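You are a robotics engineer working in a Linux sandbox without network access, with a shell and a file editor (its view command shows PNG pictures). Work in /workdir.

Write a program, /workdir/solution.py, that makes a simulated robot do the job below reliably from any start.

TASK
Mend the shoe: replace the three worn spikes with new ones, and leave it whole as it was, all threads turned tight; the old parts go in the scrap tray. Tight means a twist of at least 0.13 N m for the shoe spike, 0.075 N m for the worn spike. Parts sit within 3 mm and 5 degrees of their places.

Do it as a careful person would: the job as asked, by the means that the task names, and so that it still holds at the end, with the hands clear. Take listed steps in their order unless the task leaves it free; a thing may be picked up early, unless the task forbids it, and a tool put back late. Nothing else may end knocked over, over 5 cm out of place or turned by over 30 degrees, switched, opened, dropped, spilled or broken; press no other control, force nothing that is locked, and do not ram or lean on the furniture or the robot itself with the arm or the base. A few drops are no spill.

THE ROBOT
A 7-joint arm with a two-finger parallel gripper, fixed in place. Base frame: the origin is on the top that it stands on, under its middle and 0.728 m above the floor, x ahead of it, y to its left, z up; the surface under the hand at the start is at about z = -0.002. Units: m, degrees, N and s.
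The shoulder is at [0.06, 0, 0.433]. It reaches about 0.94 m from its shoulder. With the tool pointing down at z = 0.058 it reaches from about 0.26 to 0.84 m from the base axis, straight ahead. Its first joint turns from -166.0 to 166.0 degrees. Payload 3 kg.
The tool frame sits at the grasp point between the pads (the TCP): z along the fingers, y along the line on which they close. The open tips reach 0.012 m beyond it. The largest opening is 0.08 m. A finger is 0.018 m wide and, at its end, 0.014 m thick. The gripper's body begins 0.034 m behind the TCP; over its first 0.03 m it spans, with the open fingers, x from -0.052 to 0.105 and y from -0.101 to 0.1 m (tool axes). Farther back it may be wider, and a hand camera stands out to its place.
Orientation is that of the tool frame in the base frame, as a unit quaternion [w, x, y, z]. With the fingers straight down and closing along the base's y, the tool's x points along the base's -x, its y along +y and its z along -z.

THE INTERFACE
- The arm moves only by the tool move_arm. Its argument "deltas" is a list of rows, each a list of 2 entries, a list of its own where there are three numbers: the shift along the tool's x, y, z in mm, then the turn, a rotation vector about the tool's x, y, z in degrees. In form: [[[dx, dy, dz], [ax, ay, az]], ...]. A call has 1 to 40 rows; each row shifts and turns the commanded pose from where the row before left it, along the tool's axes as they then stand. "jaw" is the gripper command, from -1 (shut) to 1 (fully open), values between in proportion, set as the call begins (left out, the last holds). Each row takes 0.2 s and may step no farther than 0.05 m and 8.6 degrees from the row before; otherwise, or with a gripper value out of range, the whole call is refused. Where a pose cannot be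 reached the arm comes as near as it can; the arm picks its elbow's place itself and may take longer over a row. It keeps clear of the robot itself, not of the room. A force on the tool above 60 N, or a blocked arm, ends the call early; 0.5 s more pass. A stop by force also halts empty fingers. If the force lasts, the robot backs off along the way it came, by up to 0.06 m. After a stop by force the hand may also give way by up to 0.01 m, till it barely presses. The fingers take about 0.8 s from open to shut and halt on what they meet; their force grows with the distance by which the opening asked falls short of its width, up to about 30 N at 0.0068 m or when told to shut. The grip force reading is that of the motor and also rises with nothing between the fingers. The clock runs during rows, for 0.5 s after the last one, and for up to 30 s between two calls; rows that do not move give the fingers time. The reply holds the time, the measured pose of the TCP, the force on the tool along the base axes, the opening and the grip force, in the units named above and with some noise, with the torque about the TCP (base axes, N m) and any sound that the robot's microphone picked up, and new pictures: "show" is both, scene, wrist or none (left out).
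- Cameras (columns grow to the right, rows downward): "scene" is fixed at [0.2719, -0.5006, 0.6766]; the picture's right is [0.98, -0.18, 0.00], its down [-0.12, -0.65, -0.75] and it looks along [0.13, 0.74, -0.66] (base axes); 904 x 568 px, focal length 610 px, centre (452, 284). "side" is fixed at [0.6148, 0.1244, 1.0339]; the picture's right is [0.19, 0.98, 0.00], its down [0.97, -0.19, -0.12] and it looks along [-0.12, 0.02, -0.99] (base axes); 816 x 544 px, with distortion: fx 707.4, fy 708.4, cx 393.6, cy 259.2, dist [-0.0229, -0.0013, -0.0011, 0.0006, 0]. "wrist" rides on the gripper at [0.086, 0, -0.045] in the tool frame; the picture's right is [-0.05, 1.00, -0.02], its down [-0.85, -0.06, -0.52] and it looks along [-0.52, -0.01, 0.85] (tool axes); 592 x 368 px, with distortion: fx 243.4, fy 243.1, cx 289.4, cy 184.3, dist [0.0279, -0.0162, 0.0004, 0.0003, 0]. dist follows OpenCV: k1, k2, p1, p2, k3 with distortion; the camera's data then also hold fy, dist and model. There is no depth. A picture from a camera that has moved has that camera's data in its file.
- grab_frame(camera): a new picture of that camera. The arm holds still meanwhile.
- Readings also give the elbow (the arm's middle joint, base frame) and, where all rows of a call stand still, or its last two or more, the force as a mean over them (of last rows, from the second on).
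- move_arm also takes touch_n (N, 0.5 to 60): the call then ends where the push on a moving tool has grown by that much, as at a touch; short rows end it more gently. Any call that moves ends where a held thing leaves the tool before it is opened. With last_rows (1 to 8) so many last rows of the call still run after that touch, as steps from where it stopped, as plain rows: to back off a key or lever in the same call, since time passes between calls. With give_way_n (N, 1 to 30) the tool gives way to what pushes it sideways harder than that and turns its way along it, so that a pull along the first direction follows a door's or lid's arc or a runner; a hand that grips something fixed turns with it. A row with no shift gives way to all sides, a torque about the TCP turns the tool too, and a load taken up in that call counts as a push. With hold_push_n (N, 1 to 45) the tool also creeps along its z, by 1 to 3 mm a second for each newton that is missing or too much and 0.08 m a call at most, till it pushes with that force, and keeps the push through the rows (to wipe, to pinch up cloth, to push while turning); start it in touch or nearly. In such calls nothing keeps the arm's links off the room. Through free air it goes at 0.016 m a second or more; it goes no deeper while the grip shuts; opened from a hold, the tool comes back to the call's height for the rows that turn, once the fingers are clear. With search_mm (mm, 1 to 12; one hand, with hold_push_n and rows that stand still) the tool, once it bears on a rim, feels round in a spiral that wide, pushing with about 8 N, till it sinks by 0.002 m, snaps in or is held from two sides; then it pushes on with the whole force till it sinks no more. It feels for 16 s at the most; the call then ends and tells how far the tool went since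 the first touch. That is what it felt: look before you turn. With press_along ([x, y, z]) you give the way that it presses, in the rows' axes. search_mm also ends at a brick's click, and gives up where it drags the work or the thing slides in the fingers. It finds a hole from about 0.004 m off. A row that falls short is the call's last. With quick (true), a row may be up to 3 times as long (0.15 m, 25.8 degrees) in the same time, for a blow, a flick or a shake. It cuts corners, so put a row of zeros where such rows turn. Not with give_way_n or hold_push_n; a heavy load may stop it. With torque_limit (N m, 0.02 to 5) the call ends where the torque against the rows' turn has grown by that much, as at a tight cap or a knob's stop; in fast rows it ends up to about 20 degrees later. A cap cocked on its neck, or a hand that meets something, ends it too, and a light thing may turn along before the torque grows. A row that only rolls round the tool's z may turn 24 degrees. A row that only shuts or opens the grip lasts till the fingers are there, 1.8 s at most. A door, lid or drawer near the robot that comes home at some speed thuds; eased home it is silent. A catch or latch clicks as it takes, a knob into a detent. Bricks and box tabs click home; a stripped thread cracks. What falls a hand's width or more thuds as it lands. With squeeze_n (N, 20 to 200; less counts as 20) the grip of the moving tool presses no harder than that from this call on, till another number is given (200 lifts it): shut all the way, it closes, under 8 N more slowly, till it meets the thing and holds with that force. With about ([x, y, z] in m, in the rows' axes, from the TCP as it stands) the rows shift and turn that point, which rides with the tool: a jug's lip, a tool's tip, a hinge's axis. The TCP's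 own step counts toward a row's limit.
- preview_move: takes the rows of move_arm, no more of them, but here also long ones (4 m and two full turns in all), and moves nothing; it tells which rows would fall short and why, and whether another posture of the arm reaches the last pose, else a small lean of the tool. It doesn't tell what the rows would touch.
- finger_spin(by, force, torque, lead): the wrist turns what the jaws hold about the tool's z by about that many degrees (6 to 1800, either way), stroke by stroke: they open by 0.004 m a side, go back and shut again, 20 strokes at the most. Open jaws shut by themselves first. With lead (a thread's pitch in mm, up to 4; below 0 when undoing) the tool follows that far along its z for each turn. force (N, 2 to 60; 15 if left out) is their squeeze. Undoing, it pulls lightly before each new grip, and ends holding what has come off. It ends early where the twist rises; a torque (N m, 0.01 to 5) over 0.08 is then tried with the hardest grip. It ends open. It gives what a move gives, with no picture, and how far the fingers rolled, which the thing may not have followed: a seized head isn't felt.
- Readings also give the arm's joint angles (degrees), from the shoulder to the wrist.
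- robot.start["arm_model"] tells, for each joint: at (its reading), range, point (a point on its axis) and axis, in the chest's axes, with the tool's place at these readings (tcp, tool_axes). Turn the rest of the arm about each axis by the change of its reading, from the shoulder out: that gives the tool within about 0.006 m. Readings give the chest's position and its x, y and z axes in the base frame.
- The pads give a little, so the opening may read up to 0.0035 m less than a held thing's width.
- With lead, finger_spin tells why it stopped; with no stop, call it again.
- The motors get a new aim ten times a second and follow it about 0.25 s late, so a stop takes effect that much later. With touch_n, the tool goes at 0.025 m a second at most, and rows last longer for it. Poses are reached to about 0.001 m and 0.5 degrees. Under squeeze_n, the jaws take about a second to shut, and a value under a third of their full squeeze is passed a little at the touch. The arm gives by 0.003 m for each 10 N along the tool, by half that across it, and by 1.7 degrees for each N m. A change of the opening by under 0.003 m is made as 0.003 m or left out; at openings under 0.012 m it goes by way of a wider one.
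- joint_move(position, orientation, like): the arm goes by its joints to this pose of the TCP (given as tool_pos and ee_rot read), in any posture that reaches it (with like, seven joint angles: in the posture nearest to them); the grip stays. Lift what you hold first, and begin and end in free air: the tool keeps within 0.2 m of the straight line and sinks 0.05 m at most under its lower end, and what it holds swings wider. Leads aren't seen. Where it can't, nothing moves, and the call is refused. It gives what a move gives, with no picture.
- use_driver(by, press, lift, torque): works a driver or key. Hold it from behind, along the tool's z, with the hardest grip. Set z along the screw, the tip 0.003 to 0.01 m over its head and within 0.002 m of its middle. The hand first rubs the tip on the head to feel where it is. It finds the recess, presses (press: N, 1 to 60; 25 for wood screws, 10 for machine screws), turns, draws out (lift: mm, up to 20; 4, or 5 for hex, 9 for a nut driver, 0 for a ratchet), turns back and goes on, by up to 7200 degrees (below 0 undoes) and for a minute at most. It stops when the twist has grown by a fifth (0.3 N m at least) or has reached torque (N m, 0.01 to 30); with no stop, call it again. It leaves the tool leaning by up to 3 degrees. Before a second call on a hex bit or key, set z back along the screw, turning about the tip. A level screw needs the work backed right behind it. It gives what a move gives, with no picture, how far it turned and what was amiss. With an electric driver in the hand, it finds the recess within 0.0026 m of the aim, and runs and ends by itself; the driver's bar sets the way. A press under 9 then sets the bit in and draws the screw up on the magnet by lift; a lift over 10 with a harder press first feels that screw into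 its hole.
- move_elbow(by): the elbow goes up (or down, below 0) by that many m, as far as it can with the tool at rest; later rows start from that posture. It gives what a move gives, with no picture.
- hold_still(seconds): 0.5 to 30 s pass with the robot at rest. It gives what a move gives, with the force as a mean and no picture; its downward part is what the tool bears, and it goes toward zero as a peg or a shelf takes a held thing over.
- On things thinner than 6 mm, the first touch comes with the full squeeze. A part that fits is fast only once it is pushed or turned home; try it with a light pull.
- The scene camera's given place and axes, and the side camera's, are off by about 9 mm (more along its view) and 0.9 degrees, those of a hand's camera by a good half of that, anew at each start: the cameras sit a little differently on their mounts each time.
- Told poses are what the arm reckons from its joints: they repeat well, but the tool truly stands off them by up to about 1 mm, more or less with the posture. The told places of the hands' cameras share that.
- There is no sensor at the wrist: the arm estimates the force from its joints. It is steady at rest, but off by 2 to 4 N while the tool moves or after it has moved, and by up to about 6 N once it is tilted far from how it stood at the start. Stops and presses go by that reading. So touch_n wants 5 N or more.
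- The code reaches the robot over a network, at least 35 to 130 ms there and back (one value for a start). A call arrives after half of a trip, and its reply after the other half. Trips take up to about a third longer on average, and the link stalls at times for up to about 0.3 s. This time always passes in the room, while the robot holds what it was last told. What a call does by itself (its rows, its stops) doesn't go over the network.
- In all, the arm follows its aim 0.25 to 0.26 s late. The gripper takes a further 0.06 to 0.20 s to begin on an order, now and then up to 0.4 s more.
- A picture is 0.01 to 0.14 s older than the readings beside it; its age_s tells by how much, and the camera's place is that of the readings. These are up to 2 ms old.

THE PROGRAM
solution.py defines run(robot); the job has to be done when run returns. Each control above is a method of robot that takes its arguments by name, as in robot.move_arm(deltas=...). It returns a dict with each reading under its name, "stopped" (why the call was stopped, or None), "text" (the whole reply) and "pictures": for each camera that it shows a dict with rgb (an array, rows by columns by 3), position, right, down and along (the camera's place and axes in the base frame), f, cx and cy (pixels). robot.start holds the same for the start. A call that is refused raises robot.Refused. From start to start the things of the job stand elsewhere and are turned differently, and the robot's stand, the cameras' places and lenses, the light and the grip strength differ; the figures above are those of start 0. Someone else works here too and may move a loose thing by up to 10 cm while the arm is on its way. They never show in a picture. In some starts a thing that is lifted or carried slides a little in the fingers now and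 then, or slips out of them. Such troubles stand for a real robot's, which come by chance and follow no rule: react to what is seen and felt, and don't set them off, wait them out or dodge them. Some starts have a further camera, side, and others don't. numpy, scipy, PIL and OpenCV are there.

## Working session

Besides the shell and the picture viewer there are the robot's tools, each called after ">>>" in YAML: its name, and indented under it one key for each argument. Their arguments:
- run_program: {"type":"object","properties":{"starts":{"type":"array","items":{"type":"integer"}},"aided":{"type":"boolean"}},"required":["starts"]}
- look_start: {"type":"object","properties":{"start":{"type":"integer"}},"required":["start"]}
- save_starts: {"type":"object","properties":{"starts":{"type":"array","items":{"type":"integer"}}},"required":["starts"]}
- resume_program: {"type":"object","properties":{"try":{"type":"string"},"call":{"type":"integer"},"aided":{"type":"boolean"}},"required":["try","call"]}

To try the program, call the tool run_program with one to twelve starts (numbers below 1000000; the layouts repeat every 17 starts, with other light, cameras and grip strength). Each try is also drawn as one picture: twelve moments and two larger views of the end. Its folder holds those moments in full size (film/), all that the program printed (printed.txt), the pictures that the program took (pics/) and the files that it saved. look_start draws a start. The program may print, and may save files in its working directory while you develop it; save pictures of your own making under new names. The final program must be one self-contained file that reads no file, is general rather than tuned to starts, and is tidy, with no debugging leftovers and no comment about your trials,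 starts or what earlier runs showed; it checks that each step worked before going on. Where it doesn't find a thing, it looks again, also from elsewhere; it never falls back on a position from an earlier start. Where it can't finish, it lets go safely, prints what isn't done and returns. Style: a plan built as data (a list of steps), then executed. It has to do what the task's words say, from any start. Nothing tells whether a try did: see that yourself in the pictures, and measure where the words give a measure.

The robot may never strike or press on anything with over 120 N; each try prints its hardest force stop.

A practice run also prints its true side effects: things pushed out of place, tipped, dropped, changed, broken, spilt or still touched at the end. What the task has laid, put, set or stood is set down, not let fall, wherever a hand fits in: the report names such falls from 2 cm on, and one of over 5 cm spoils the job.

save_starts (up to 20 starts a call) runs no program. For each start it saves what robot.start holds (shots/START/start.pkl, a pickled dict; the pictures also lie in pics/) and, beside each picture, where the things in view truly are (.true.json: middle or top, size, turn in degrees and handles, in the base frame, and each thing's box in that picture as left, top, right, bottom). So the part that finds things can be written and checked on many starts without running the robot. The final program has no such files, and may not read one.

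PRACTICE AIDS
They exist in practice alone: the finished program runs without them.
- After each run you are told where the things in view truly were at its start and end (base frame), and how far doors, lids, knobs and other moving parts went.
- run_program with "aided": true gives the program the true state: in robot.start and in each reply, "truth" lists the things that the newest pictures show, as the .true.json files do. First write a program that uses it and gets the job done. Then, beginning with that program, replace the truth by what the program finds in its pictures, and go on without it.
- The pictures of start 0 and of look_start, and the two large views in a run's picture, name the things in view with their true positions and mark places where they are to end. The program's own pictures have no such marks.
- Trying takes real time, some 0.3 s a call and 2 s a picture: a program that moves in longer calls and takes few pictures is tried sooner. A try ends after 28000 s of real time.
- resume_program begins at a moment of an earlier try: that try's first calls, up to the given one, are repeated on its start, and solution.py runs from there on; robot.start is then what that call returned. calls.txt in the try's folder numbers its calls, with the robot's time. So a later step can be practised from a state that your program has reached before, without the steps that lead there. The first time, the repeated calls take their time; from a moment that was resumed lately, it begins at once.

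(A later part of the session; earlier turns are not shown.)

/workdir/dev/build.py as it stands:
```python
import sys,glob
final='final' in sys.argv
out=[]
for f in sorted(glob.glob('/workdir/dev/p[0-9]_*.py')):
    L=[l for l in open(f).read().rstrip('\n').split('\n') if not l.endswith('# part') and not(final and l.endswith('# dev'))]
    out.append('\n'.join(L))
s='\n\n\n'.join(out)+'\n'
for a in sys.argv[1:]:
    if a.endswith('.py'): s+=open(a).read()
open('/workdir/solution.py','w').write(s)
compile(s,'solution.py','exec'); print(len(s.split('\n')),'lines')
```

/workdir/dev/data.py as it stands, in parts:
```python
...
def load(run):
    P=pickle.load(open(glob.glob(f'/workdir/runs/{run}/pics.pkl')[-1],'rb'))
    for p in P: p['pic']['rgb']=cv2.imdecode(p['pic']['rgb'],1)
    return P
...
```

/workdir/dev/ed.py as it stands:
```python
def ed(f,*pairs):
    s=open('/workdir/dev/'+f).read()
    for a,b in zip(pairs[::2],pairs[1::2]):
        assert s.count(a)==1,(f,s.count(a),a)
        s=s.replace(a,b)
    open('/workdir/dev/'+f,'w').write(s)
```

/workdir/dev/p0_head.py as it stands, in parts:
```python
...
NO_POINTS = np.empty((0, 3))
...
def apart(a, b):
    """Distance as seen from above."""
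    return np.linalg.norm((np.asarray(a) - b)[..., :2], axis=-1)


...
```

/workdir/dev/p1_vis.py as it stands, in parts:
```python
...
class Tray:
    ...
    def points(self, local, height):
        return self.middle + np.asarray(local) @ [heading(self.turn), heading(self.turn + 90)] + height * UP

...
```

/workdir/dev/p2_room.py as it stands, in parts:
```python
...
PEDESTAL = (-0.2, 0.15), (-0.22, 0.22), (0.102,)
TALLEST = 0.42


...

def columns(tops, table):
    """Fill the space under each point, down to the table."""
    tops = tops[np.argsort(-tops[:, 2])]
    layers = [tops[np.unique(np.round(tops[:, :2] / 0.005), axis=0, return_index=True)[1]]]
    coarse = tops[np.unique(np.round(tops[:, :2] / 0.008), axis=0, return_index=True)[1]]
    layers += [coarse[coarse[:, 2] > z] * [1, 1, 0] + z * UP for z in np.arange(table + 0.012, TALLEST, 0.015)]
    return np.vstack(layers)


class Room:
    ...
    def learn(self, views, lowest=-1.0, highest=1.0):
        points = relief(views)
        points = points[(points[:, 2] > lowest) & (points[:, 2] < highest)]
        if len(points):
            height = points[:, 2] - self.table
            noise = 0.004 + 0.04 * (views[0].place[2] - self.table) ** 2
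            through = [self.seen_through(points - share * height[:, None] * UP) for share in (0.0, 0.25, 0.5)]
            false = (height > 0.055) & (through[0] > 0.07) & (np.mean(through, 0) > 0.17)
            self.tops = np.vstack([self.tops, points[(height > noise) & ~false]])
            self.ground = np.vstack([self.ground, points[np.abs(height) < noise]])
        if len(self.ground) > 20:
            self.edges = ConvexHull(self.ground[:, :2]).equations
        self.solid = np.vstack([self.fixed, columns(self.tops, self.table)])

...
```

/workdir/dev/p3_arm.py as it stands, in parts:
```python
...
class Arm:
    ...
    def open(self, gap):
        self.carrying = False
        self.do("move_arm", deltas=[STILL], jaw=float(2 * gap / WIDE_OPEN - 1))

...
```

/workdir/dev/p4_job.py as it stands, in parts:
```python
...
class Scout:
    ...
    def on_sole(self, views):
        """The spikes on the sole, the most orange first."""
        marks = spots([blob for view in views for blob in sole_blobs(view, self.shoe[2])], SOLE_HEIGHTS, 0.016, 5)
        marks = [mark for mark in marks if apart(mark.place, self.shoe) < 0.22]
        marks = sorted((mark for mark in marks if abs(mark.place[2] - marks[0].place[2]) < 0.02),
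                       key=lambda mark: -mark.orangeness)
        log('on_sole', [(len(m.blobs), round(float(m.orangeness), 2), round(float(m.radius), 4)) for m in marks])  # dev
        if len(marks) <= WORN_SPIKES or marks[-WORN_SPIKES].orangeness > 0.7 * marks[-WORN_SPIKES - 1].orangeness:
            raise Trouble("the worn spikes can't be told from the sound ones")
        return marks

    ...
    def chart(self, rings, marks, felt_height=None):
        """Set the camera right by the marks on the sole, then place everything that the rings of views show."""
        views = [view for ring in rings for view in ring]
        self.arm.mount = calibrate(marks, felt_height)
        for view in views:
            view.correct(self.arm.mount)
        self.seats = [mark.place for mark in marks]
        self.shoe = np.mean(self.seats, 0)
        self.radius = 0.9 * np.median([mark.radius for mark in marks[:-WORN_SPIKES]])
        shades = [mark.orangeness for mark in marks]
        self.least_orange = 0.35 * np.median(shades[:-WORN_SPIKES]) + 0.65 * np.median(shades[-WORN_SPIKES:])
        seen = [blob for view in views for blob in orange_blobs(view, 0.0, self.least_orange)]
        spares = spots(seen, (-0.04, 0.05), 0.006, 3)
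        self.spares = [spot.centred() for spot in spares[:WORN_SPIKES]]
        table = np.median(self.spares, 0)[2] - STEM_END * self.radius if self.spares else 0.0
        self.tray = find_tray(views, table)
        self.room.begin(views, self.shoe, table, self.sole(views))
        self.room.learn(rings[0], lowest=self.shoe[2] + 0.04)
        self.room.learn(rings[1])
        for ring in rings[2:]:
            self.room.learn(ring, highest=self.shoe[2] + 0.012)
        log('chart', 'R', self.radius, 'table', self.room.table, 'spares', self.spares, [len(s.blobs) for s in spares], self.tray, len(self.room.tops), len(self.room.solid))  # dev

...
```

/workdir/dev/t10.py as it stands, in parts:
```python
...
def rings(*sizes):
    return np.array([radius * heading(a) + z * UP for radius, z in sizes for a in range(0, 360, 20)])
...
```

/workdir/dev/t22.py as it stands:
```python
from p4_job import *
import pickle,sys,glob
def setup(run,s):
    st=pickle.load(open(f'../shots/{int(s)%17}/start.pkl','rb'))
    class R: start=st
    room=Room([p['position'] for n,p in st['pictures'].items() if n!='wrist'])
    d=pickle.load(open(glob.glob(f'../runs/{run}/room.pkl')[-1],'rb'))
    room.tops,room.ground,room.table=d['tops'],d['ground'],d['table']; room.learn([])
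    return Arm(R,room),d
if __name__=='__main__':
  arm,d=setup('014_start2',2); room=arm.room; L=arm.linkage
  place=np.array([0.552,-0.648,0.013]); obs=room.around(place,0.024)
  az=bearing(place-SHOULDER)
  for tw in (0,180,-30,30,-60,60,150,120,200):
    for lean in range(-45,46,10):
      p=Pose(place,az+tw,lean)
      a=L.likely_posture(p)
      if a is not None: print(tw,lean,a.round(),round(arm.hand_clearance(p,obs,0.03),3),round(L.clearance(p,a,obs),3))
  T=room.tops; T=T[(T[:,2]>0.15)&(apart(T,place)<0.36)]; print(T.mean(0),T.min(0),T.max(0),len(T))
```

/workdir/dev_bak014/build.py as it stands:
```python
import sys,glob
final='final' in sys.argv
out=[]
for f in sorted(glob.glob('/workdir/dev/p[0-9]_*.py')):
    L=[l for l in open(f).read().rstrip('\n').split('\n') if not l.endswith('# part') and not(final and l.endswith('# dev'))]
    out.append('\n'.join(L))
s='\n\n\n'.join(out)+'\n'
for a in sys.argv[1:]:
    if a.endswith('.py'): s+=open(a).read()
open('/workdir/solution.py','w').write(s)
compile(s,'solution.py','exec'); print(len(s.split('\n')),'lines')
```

```bash
cd /workdir/dev; cat > /tmp/e.py <<'EOF'
from ed import ed
ed('p2_room.py',
'''TALLEST = 0.42
''','''TALL, TALLEST = 0.055, 0.42
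''',
'''def columns(tops, table):''','''def without_strays(tops, table):
    """A tall thing shows many points; a few that float by themselves are false."""
    tall = tops[:, 2] > table + TALL
    company = cKDTree(tops[tall, :2]).query(tops[:, :2], k=[40], distance_upper_bound=0.05)[0][:, 0] < 1
    return tops[company | ~tall]


def columns(tops, table):''',
'''(height > 0.055) & (through''','''(height > TALL) & (through''',
'''            self.tops = np.vstack([self.tops, points[(height > noise) & ~false]])
''','''            self.tops = without_strays(np.vstack([self.tops, points[(height > noise) & ~false]]), self.table)
''')
ed('p4_job.py',
'''        self.room.learn(rings[0], lowest=self.shoe[2] + 0.04)
        self.room.learn(rings[1])
''','''        self.room.learn(rings[1])
        self.room.learn(rings[0], lowest=self.shoe[2] + 0.04)
''',
'''        marks = [mark for mark in marks if apart(mark.place, self.shoe) < 0.22]
''','''        marks = [mark for mark in marks if apart(mark.place, self.shoe) < 0.22]
        marks = [mark for mark in marks if len(mark.blobs) >= 0.45 * len(marks[0].blobs)]
''')
EOF
PYTHONPATH=.:$PYTHONPATH python /tmp/e.py; cat p1_vis.py
```

```text
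from p0_head import *  # part
# ---------------------------------------------------------------- pictures

USUAL_RADIUS = 0.0115
USUAL_SOLE_HEIGHT = 0.14
MOUNT_SPREAD = np.array([0.004, 0.004, 0.006, 0.008, 0.008, 0.008])


class View:
    """An undistorted picture with the place and axes (right, down, along) of its camera."""

    def __init__(self, picture, mount=(0.0,) * 6, pose=None):
        self.pose = pose
        self.f = picture["f"]
        self.lens = np.array([[self.f, 0, picture["cx"]], [0, picture.get("fy", self.f), picture["cy"]], [0, 0, 1]])
        self.rgb = np.asarray(picture["rgb"], np.float32)
        self.usable = np.ones(self.rgb.shape[:2], np.uint8)
        if "dist" in picture:
            distortion = np.asarray(picture["dist"], float)
            self.rgb, self.usable = (cv2.undistort(image, self.lens, distortion) for image in (self.rgb, self.usable))
        self.size = self.rgb.shape[1::-1]
        self.told_place = np.asarray(picture["position"], float)
        self.told_turn = Rotation.from_matrix(np.column_stack([picture[k] for k in ("right", "down", "along")]))
        self.correct(mount)

    def correct(self, mount):
        """Apply the error of the camera's mount: a shift and a turn in its own axes."""
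        self.place = self.told_place + self.told_turn.apply(mount[:3])
        self.axes = (self.told_turn * Rotation.from_rotvec(mount[3:])).as_matrix()

    def hide(self, body):
        cv2.fillConvexPoly(self.usable, cv2.convexHull(self.pixel(body).astype(np.int32)), 0)

    def depth(self, points):
        return (points - self.place) @ self.axes[:, 2]

    def pixel(self, points):
        seen = (points - self.place) @ self.axes @ self.lens.T
        return seen[..., :2] / np.maximum(seen[..., 2:], 1e-4)

    def ray(self, pixels):
        pixels = np.asarray(pixels, float)
        rays = np.concatenate([pixels, np.ones_like(pixels[..., :1])], -1) @ np.linalg.inv(self.lens).T @ self.axes.T
        return rays / np.linalg.norm(rays, axis=-1, keepdims=True)

    def on_level(self, pixels, z):
        rays = self.ray(pixels)
        return self.place + rays * ((z - self.place[2]) / np.minimum(rays[..., 2], -1e-3))[..., None]

    def from_level(self, z):
        """The homography that takes (x, y) on a level plane to pixels."""
        return self.lens @ self.axes.T @ np.column_stack([[1, 0, 0], [0, 1, 0], z * UP - self.place])

    def nearest_in_line(self, point, expected, trust=(1.0, 1.0, 1.0)):
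        """Of all places that look like the point, the nearest to one whose x, y and z are trusted so much."""
        ray = self.ray(self.pixel(point))
        return point + ray * ((trust * ray) @ (expected - point)) / ((trust * ray) @ ray)

    def patch(self, pixel, half):
        return cv2.getRectSubPix(self.rgb, (2 * half + 1,) * 2, tuple(np.clip(pixel, 0, self.size).tolist()))

    def colours(self, points):
        """The colours seen at points in the room, and which of them are in plain view."""
        pixels = self.pixel(points)
        within = np.all((pixels >= 0) & (pixels < self.size), axis=1)
        return sample(self.rgb, pixels), within & (sample(self.usable, pixels) > 0)


def sample(image, pixels):
    batches = np.array_split(np.asarray(pixels, np.float32), 1 + len(pixels) // 30000)
    return np.concatenate([cv2.remap(image, batch[None], None, cv2.INTER_LINEAR, borderMode=cv2.BORDER_REPLICATE)[0]
                           for batch in batches])


def warmth(rgb):
    """High on orange and tan, near zero on grey, below zero on blue."""
    return (rgb[..., 0] - rgb[..., 2]) / (rgb[..., 0] + rgb[..., 2] + 25)


def orangeness(rgb):
    """High on bright orange alone."""
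    red, green, blue = np.moveaxis(rgb, -1, 0)
    return (red - 0.8 * green - 0.2 * blue) / (red + green + 130)


def vividness(rgb):
    """Sets orange off from wood, in light and shade alike."""
    return (rgb[..., 0] - rgb[..., 1]) / (rgb[..., 0] + rgb[..., 1] + 40) + 0.5 * warmth(rgb)


def belonging(rgb, cover):
    """How well each pixel's colour fits in with the covered pixels rather than the others, from 0 to 1."""
    traits = np.column_stack([np.log(rgb.reshape(-1, 3) / 100 + 0.15), np.ones(cover.size)])
    weights, damping = np.zeros(4), 2e-5 * cover.size
    for _ in range(8):
        share = expit(traits @ weights)
        bend = traits.T * (share * (1 - share)) @ traits + damping * np.eye(4)
        weights += np.linalg.solve(bend, traits.T @ (cover.ravel() - share) - damping * weights)
    return expit(traits @ weights).reshape(cover.shape)


def outlines(image, level):
    """The outer borders of the patches that lie above a level, each with its area."""
    found, _ = cv2.findContours((image > level).astype(np.uint8), cv2.RETR_LIST, cv2.CHAIN_APPROX_NONE)
    areas = [-cv2.contourArea(outline, oriented=True) for outline in found]
    return [(outline[:, 0], area) for outline, area in zip(found, areas) if area >= 12]


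# ---------------------------------------------------------------- spikes from afar

Blob = namedtuple("Blob", "view pixel radius inside around")


def blobs(view, image, levels, z, contrast):
    """Patches of a spike's size, were they at height z, in which the image exceeds its surroundings."""
    image = cv2.GaussianBlur(image, (0, 0), 0.7)
    round_about = circle(1.0, count=24)[:, :2]
    found = []
    for level in levels:
        for outline, area in outlines(image, level):
            middle, reach = cv2.minEnclosingCircle(outline)
            size = np.sqrt(area / np.pi) + 0.5
            if size < 0.68 * reach:
                continue
            inner, outer = middle + 0.7 * (outline - middle), middle + (1.15 * reach + 2) * round_about
            high, low = np.median(sample(image, inner)), np.median(sample(image, outer))
            if high < low + contrast or outer.min() < -2 or np.any(outer.max(0) > np.add(view.size, 1)):
                continue
            if 0.6 < size * view.depth(view.on_level(middle, z)) / (view.f * USUAL_RADIUS) < 1.45:
                colours = (np.median(sample(view.rgb, pixels), 0) for pixels in (inner, outer))
                found.append((abs(level - (high + low) / 2), Blob(view, outline.mean(0), size, *colours)))
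    kept = []
    for _, blob in sorted(found, key=lambda entry: entry[0]):
        if all(np.linalg.norm(blob.pixel - other.pixel) > other.radius for other in kept):
            kept.append(blob)
    return kept


def sole_blobs(view, z=USUAL_SOLE_HEIGHT):
    """Spikes of either colour against the grey sole."""
    return [blob for blob in blobs(view, warmth(view.rgb), np.arange(0.0, 0.45, 0.05), z, 0.17)
            if warmth(blob.around) < 0.14 and warmth(blob.inside) > 0.12]


def orange_blobs(view, z, least):
    return [blob for blob in blobs(view, orangeness(view.rgb), np.arange(0.065, 0.3, 0.015), z, 0.033)
            if orangeness(blob.inside) > least]


def new_blobs(view, earlier, z):
    """Patches of a spike's size, were they at height z, that an earlier picture from the same place lacks."""
    to_earlier = earlier.from_level(z) @ np.linalg.inv(view.from_level(z))
    before = cv2.warpPerspective(earlier.rgb, to_earlier, view.size, flags=cv2.INTER_LINEAR | cv2.WARP_INVERSE_MAP)
    ratio = cv2.GaussianBlur(np.log((view.rgb + 20) / (before + 20)), (0, 0), 1.5)
    change = np.linalg.norm(ratio - np.median(ratio, (0, 1)), axis=2) * view.usable

    def contrast(rgb, blob):
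        pixels = blob.pixel + blob.radius * corners([np.linspace(-1.2, 1.2, 13)] * 2)
        return np.log(sample(rgb, pixels) + 20).std(0).sum()

    return [blob for blob in blobs(view, change, np.geomspace(0.06, 1.0, 14), z, 0.07)
            if contrast(view.rgb, blob) > contrast(before, blob)]


def button(blob):
    """The pixel of the dark button in a spike's middle."""
    half = int(1.2 * blob.radius) + 2
    red = cv2.resize(blob.view.patch(blob.pixel, half)[..., 0], None, fx=5, fy=5, interpolation=cv2.INTER_CUBIC)
    width = 2 * int(2.2 * blob.radius) + 1
    dip = cv2.morphologyEx(red, cv2.MORPH_BLACKHAT, cv2.getStructuringElement(cv2.MORPH_ELLIPSE, (width, width)))
    offsets = (np.indices(dip.shape)[::-1].transpose(1, 2, 0) - 2) / 5 - half
    smooth = cv2.GaussianBlur(dip, (0, 0), 0.7 * blob.radius) * (np.linalg.norm(offsets, axis=2) < 0.45 * blob.radius)
    middle = offsets.reshape(-1, 2)[smooth.argmax()]
    for _ in range(3):
        near = np.linalg.norm(offsets - middle, axis=2) < 0.4 * blob.radius
        weight = np.clip(dip[near] / max(dip[near].max(), 1e-6) - 0.35, 1e-9, 0.4)
        middle = weight @ offsets[near] / weight.sum()
    return blob.pixel + middle


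@dataclass(eq=False)
class Spot:
    """A point in the room with the blobs that show it."""
    place: np.ndarray
    blobs: list

    @property
    def orangeness(self):
        return np.median([orangeness(blob.inside) for blob in self.blobs])

    @property
    def radius(self):
        return np.median([blob.radius * blob.view.depth(self.place) / blob.view.f for blob in self.blobs])

    def centred(self):
        """The place by the spike's button, which a partly hidden outline doesn't put off."""
        origins = np.array([blob.view.place for blob in self.blobs])
        rays = np.array([blob.view.ray(button(blob)) for blob in self.blobs])
        while len(rays) >= 3:
            place = crossing(origins, rays)
            misses = np.linalg.norm(np.cross(place - origins, rays), axis=1)
            if misses.max() < 0.001:
                return place
            origins, rays = (np.delete(rows, misses.argmax(), 0) for rows in (origins, rays))
        return self.place


def crossing(origins, rays):
    """The point nearest to a bundle of rays; leading axes hold several bundles."""
    across = np.eye(3) - rays[..., :, None] * rays[..., None, :]
    return np.linalg.solve(across.sum(-3) + 1e-9 * np.eye(3), (across @ origins[..., None]).sum(-3))[..., 0]


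def spots(seen, heights, tolerance, least):
    """The points within a range of heights on which the blobs of at least so many views agree, surest first."""
    numbers = np.unique([id(blob.view) for blob in seen], return_inverse=True)[1]
    pairs = [[i, j] for i, j in combinations(range(len(seen)), 2) if numbers[i] != numbers[j]]
    if not pairs:
        return []
    origins = np.array([blob.view.place for blob in seen])
    rays = np.array([blob.view.ray(blob.pixel) for blob in seen])
    points = crossing(origins[pairs], rays[pairs])
    gaps = np.linalg.norm(np.cross(points[:, None] - origins[pairs], rays[pairs]), axis=2).sum(1)
    points = points[(points[:, 2] > heights[0]) & (points[:, 2] < heights[1]) & (gaps < tolerance)]
    misses = np.linalg.norm(np.cross(points[:, None] - origins, rays), axis=2) / tolerance
    votes = np.where(misses < 1, 1 - 0.5 * misses, 0)
    of_view = [np.flatnonzero(numbers == number) for number in np.unique(numbers)]
    found = []
    while len(points):
        best = votes[sum(votes[:, group].max(1) for group in of_view).argmax()]
        members = [group[best[group].argmax()] for group in of_view if best[group].any()]
        if len(members) < least:
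            break
        spot = Spot(crossing(origins[members], rays[members]), [seen[i] for i in members])
        if all(apart(spot.place, other.place) > 1.5 * USUAL_RADIUS for other in found):
            found.append(spot)
        votes[:, members] = 0
    return found


def calibrate(marks, felt_height=None):
    """The wrist camera's mount error, from the buttons of spikes seen from many sides.

    The marks' places are refined along with it; felt_height is that of the first mark, where it is known by touch.
    """
    seen = {}
    for number, mark in enumerate(marks):
        for blob in mark.blobs:
            if blob.view.ray(blob.pixel)[2] < -0.7:
                seen.setdefault(blob.view, []).append([number, *button(blob)])
    seen = {view: np.array(rows) for view, rows in seen.items()}
    guess = np.concatenate([np.zeros(6)] + [mark.place for mark in marks])

    def misses(unknowns):
        mount, places = unknowns[:6], unknowns[6:].reshape(-1, 3)
        errors = [0.3 * mount / MOUNT_SPREAD, unknowns - guess]
        if felt_height is not None:
            errors.append([(places[0, 2] - felt_height) / 0.0007])
        for view, rows in seen.items():
            view.correct(mount)
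            off = (view.pixel(places[rows[:, 0].astype(int)]) - rows[:, 1:]).ravel()
            errors.append(off / (1 + 4 * off ** 2) ** 0.3)
        return np.concatenate(errors)

    best = least_squares(misses, guess, x_scale=0.001, max_nfev=25).x
    log('calibrate', len(marks), best[:6] * 1000, 'px', np.median(np.abs(misses(best))))  # dev
    for mark, place in zip(marks, best[6:].reshape(-1, 3)):
        mark.place = place
    return best[:6]


# ---------------------------------------------------------------- a new spike from close by

# The parts of a new spike in units of its radius, each with 1 where it is orange.
HEAD_TOP, STEM_END = 0.385, 0.865
STEM = np.vstack([circle(0.33, -STEM_END), circle(0.33, -0.43)]), 1
DISC = np.vstack([circle(1.0, -0.43), circle(1.0, -0.22), circle(0.8, -0.08)]), 1
LUG = [[r, side * half_width, z] for side in (-1, 1)
       for r, half_width, z in ((0.49, 0.2, -0.15), (0.98, 0.2, -0.2), (0.84, 0.15, 0.42), (1.01, 0.15, 0.34))]
CROWN = [(Rotation.from_euler("z", a, degrees=True).apply(LUG), 1) for a in range(0, 360, 60)]
CROWN.append((np.vstack([circle(0.21, -0.1), circle(0.21, 0.15)]), 0))
# A spike rests on its stem, on stem and rim, on its side or on its lugs.
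RESTING_TILTS = 0, 28, 90, 180


class Match(namedtuple("Match", "likeness place axes")):
    @property
    def axis(self):
        return self.axes[:, 2]

    @property
    def unsteadiness(self):
        return min(25, *np.abs(angle_between(self.axis, UP) - np.array(RESTING_TILTS)))


def drawing(view, place, axes, radius, pixel, half):
    """Where a new spike would show orange in the patch round a pixel."""
    canvas = np.zeros((4 * (2 * half + 1),) * 2, np.uint8)
    eye = (view.place - place) @ axes
    crown = sorted(CROWN, key=lambda part: part[0].mean(0)[:2] @ eye[:2])
    for points, shade in [STEM, DISC, *crown] if eye[2] > 0 else [*crown, DISC, STEM]:
        drawn = 4 * (view.pixel(place + radius * points @ axes.T) - pixel + half) + 1.5
        cv2.fillConvexPoly(canvas, cv2.convexHull((16 * drawn).astype(np.int32)), 255 * shade, shift=4)
    small = cv2.resize(canvas, None, fx=0.25, fy=0.25, interpolation=cv2.INTER_AREA)
    return cv2.GaussianBlur(small.astype(np.float32) / 255, (0, 0), 0.8)


def match(view, guess, radius, resting):
    """The place and axes of the new spike, resting or held, that the view shows near a guessed place."""
    pixel, size = view.pixel(guess), view.f * radius / view.depth(guess)
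    half, slack = int(1.45 * size), int(0.7 * size)
    vivid = vividness(view.patch(pixel, half + slack))
    top = np.percentile(vivid, 93)
    vivid = np.clip(vivid, 0.4 * top, top)
    tries = []
    for tilt, spin in product(range(0, 181, 15), range(0, 60, 15)):
        for way in np.linspace(0, 360, 1 + int(21 * np.sin(np.radians(tilt))), endpoint=False):
            axes = Rotation.from_euler("ZYZ", [way, tilt, spin], degrees=True).as_matrix()
            scores = cv2.matchTemplate(vivid, drawing(view, guess, axes, radius, pixel, half), cv2.TM_CCOEFF_NORMED)
            _, score, _, corner = cv2.minMaxLoc(scores)
            place = view.place + view.ray(pixel + corner - slack) * np.linalg.norm(guess - view.place)
            tries.append(Match(score, place, axes))
    tries.sort(key=lambda fit: -fit.likeness)
    straight = UP if resting else -view.pose.axes[:, 2]
    rough = tries[:3] + [fit for fit in tries[3:] if angle_between(fit.axis, straight) < 12][:1]
    best = max((refine(view, fit.place, fit.axes, radius, half) for fit in rough), key=lambda fit: fit.likeness)
    # A spike has the same outline when mirrored in depth; only from the side of its lugs is the dark button seen.
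    ray = view.ray(view.pixel(best.place))
    twin = refine(view, best.place, (best.axes - 2 * np.outer(ray, ray @ best.axes)) * [1, -1, 1], radius, half)
    front, back = sorted([best, twin], key=lambda fit: fit.axis @ ray)
    middle, disc = (view.colours(front.place + radius * points @ front.axes.T)[0][:, 0]
                    for points in (circle(0.12, 0.1), circle(0.6, -0.1)))
    darkness = 0.65 - middle.min() / (np.median(disc) + 1)
    lead = front.likeness - back.likeness + 0.05 * darkness - 0.002 * resting * (front.unsteadiness - back.unsteadiness)
    return front if lead > 0 else back


def refine(view, place, axes, radius, half):
    """Shift and turn the drawn spike until it covers the orange in the picture."""
    pixel = view.pixel(place)
    ray = view.ray(pixel)

    def moved(step):
        return place + 0.0003 * (step[:3] + 4 * ray * (ray @ step[:3])), cv2.Rodrigues(0.04 * step[3:])[0] @ axes

    def drawn(step):
        return drawing(view, *moved(step), radius, pixel, half)

    cover = drawn(np.zeros(6))
    orange = cv2.GaussianBlur(belonging(view.patch(pixel, half), cover), (0, 0), 0.7)
    for _ in range(10):
        slopes = np.column_stack([(drawn(step) - drawn(-step)).ravel() / 2 for step in np.eye(6)])
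        step = np.linalg.lstsq(slopes, (orange - cover).ravel().astype(float), rcond=0.01)[0]
        place, axes = moved(np.clip(step, -2, 2))
        cover = drawn(np.zeros(6))
    return Match(np.corrcoef(orange.ravel(), cover.ravel())[0, 1], place, axes)


# ---------------------------------------------------------------- the scrap tray

TRAY_RIM, TRAY_FLOOR = 0.023, 0.003
TRAY_GRID = 0.003


@dataclass(eq=False)
class Tray:
    """The blue square tray: its middle at table height, half its width, its turn and its warmth."""
    middle: np.ndarray
    half: float
    turn: float
    shade: float

    def points(self, local, height):
        return self.middle + np.asarray(local) @ [heading(self.turn), heading(self.turn + 90)] + height * UP

    def border(self, inset, height):
        ways = circle(1.0, count=80)[:, :2]
        return self.points((self.half - inset) * ways / np.linalg.norm(ways, 8, axis=1, keepdims=True), height)

    def is_blue(self, colours):
        return warmth(colours) < 0.3 * self.shade

    def stands_in(self, view):
        colours, shown = view.colours(self.border(0.009, TRAY_RIM / 2))
        return shown.sum() > 20 and self.is_blue(colours[shown]).mean() > 0.75

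    def contents(self, views):
        """A grid of points on what lies in the tray."""
        line = np.arange(0.009 - self.half, self.half - 0.009, TRAY_GRID)
        grid = self.points(list(product(line, line)), 0.011)
        votes = sum(shown * np.where(self.is_blue(colours), -1, 1)
                    for colours, shown in (view.colours(grid) for view in views))
        taken = (votes > 0).reshape(len(line), -1).astype(np.uint8)
        return grid[cv2.morphologyEx(taken, cv2.MORPH_OPEN, np.ones((3, 3)), borderValue=0).ravel() > 0]


def blue_squares(view, table):
    image = cv2.GaussianBlur(-warmth(view.rgb), (0, 0), 1.0)
    found = []
    for level in np.arange(0.05, 0.5, 0.05):
        for outline, area in outlines(image, level):
            if area < 400 or area < 0.8 * cv2.contourArea(cv2.convexHull(outline)):
                continue
            hull = cv2.convexHull(view.on_level(outline, table + 0.7 * TRAY_RIM)[:, :2].astype(np.float32))
            middle, sides, turn = cv2.minAreaRect(hull)
            if max(0.08, 0.82 * max(sides)) < min(sides) < 0.15 and cv2.contourArea(hull) > 0.89 * np.prod(sides):
                shade = -np.median(sample(image, 0.8 * outline + 0.2 * outline.mean(0)))
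                found.append(Tray(at_height(middle, table), min(sides) / 2, turn, shade))
    return found


def find_tray(views, table):
    """The blue square on which the views agree, or None."""
    squares = [square for view in views for square in blue_squares(view, table)]
    groups = [[other for other in squares if apart(square.middle, other.middle) < 0.015] for square in squares]
    group = max(groups, key=len, default=[])
    if len(group) < 2:
        return None
    middle, half, shade = (np.median([getattr(square, name) for square in group], 0)
                           for name in ("middle", "half", "shade"))
    return Tray(middle, half, bearing(sum(heading(4 * square.turn) for square in group)) / 4, shade)
```

```bash
cd /workdir/dev; cat > t47.py <<'EOF'
from t32 import *
from p4_job import *
import sys
print(without_strays(NO_POINTS,0).shape, without_strays(np.zeros((5,3)),0).shape, without_strays(np.ones((5,3)),0).shape)
for run in [d.split('/')[-2] for g in sys.argv[1:] for d in sorted(glob.glob(f'../runs/{g}/room.pkl'))]:
    R=pickle.load(open(f'../runs/{run}/room.pkl','rb')); t=time.time()
    k=without_strays(R['tops'],R['table']); 
    gone=R['tops'][cKDTree(k).query(R['tops'])[0]>0]
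    c=np.mean(R['seats'],0)
    near=gone[apart(gone,c)<0.4]
    print(run,len(R['tops']),len(gone),len(near),round(time.time()-t,2))
EOF
PYTHONPATH=.:$PYTHONPATH python t47.py '030_*' '028_*' 2>&1 | tail -25; grep -h on_sole ../runs/030_start2039/log.txt ../runs/030_start4009/log.txt
```

```text
(0, 3) (5, 3) (0, 3)
030_start2039 48461 0 0 0.21
030_start3006 70421 0 0 0.34
030_start3007 31149 0 0 0.14
030_start3015 51841 0 0 0.25
030_start3016 70080 11 0 0.33
030_start4001 59121 16 0 0.28
030_start4004 57049 0 0 0.25
030_start4005 53997 0 0 0.21
030_start4008 86354 8 8 0.45
030_start4009 22768 71 26 0.1
028_start2000 51946 0 0 0.21
028_start2007 52249 0 0 0.21
028_start2014 53066 0 0 0.22
028_start2019 68683 0 0 0.33
028_start2039 62585 0 0 0.28
028_start2041 47003 10 0 0.2
028_start2048 46821 0 0 0.22
028_start2049 46890 0 0 0.23
028_start2059 54995 0 0 0.24
028_start37 56007 18 0 0.25
028_start42 63697 0 0 0.26
028_start48 62061 0 0 0.28
  44.9    7 on_sole [(14, 0.23, 0.013), (14, 0.22, 0.0129), (14, 0.22, 0.013), (14, 0.22, 0.0135), (14, 0.07, 0.0123), (14, 0.07, 0.0126), (14, 0.07, 0.0126)]
  87.1   34 on_sole [(19, 0.24, 0.0131), (5, 0.23, 0.0093), (19, 0.23, 0.0131), (19, 0.23, 0.013), (18, 0.22, 0.0135), (18, 0.07, 0.0125), (19, 0.07, 0.0127), (18, 0.07, 0.0128)]
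  53.6   11 on_sole [(14, 0.18, 0.012), (14, 0.18, 0.012), (14, 0.18, 0.012), (14, 0.17, 0.012), (9, 0.07, 0.0118), (13, 0.06, 0.0117), (13, 0.06, 0.0115)]
 100.2   40 on_sole [(19, 0.19, 0.012), (19, 0.18, 0.0119), (19, 0.18, 0.0119), (19, 0.18, 0.0119), (12, 0.07, 0.0115), (18, 0.07, 0.0116), (17, 0.06, 0.0115)]
```

```bash
cd /workdir/dev; python build.py; python - <<'EOF'
for s in [4009,2039,4000,4002,4003,4006,4007,4010,4011,4012,4013,4014,4015,4016,3015]: print(s,s%17,end=' | ')
EOF
```

```text
1652 lines
4009 14 | 2039 16 | 4000 5 | 4002 7 | 4003 8 | 4006 11 | 4007 12 | 4010 15 | 4011 16 | 4012 0 | 4013 1 | 4014 2 | 4015 3 | 4016 4 | 3015 6 | 
```

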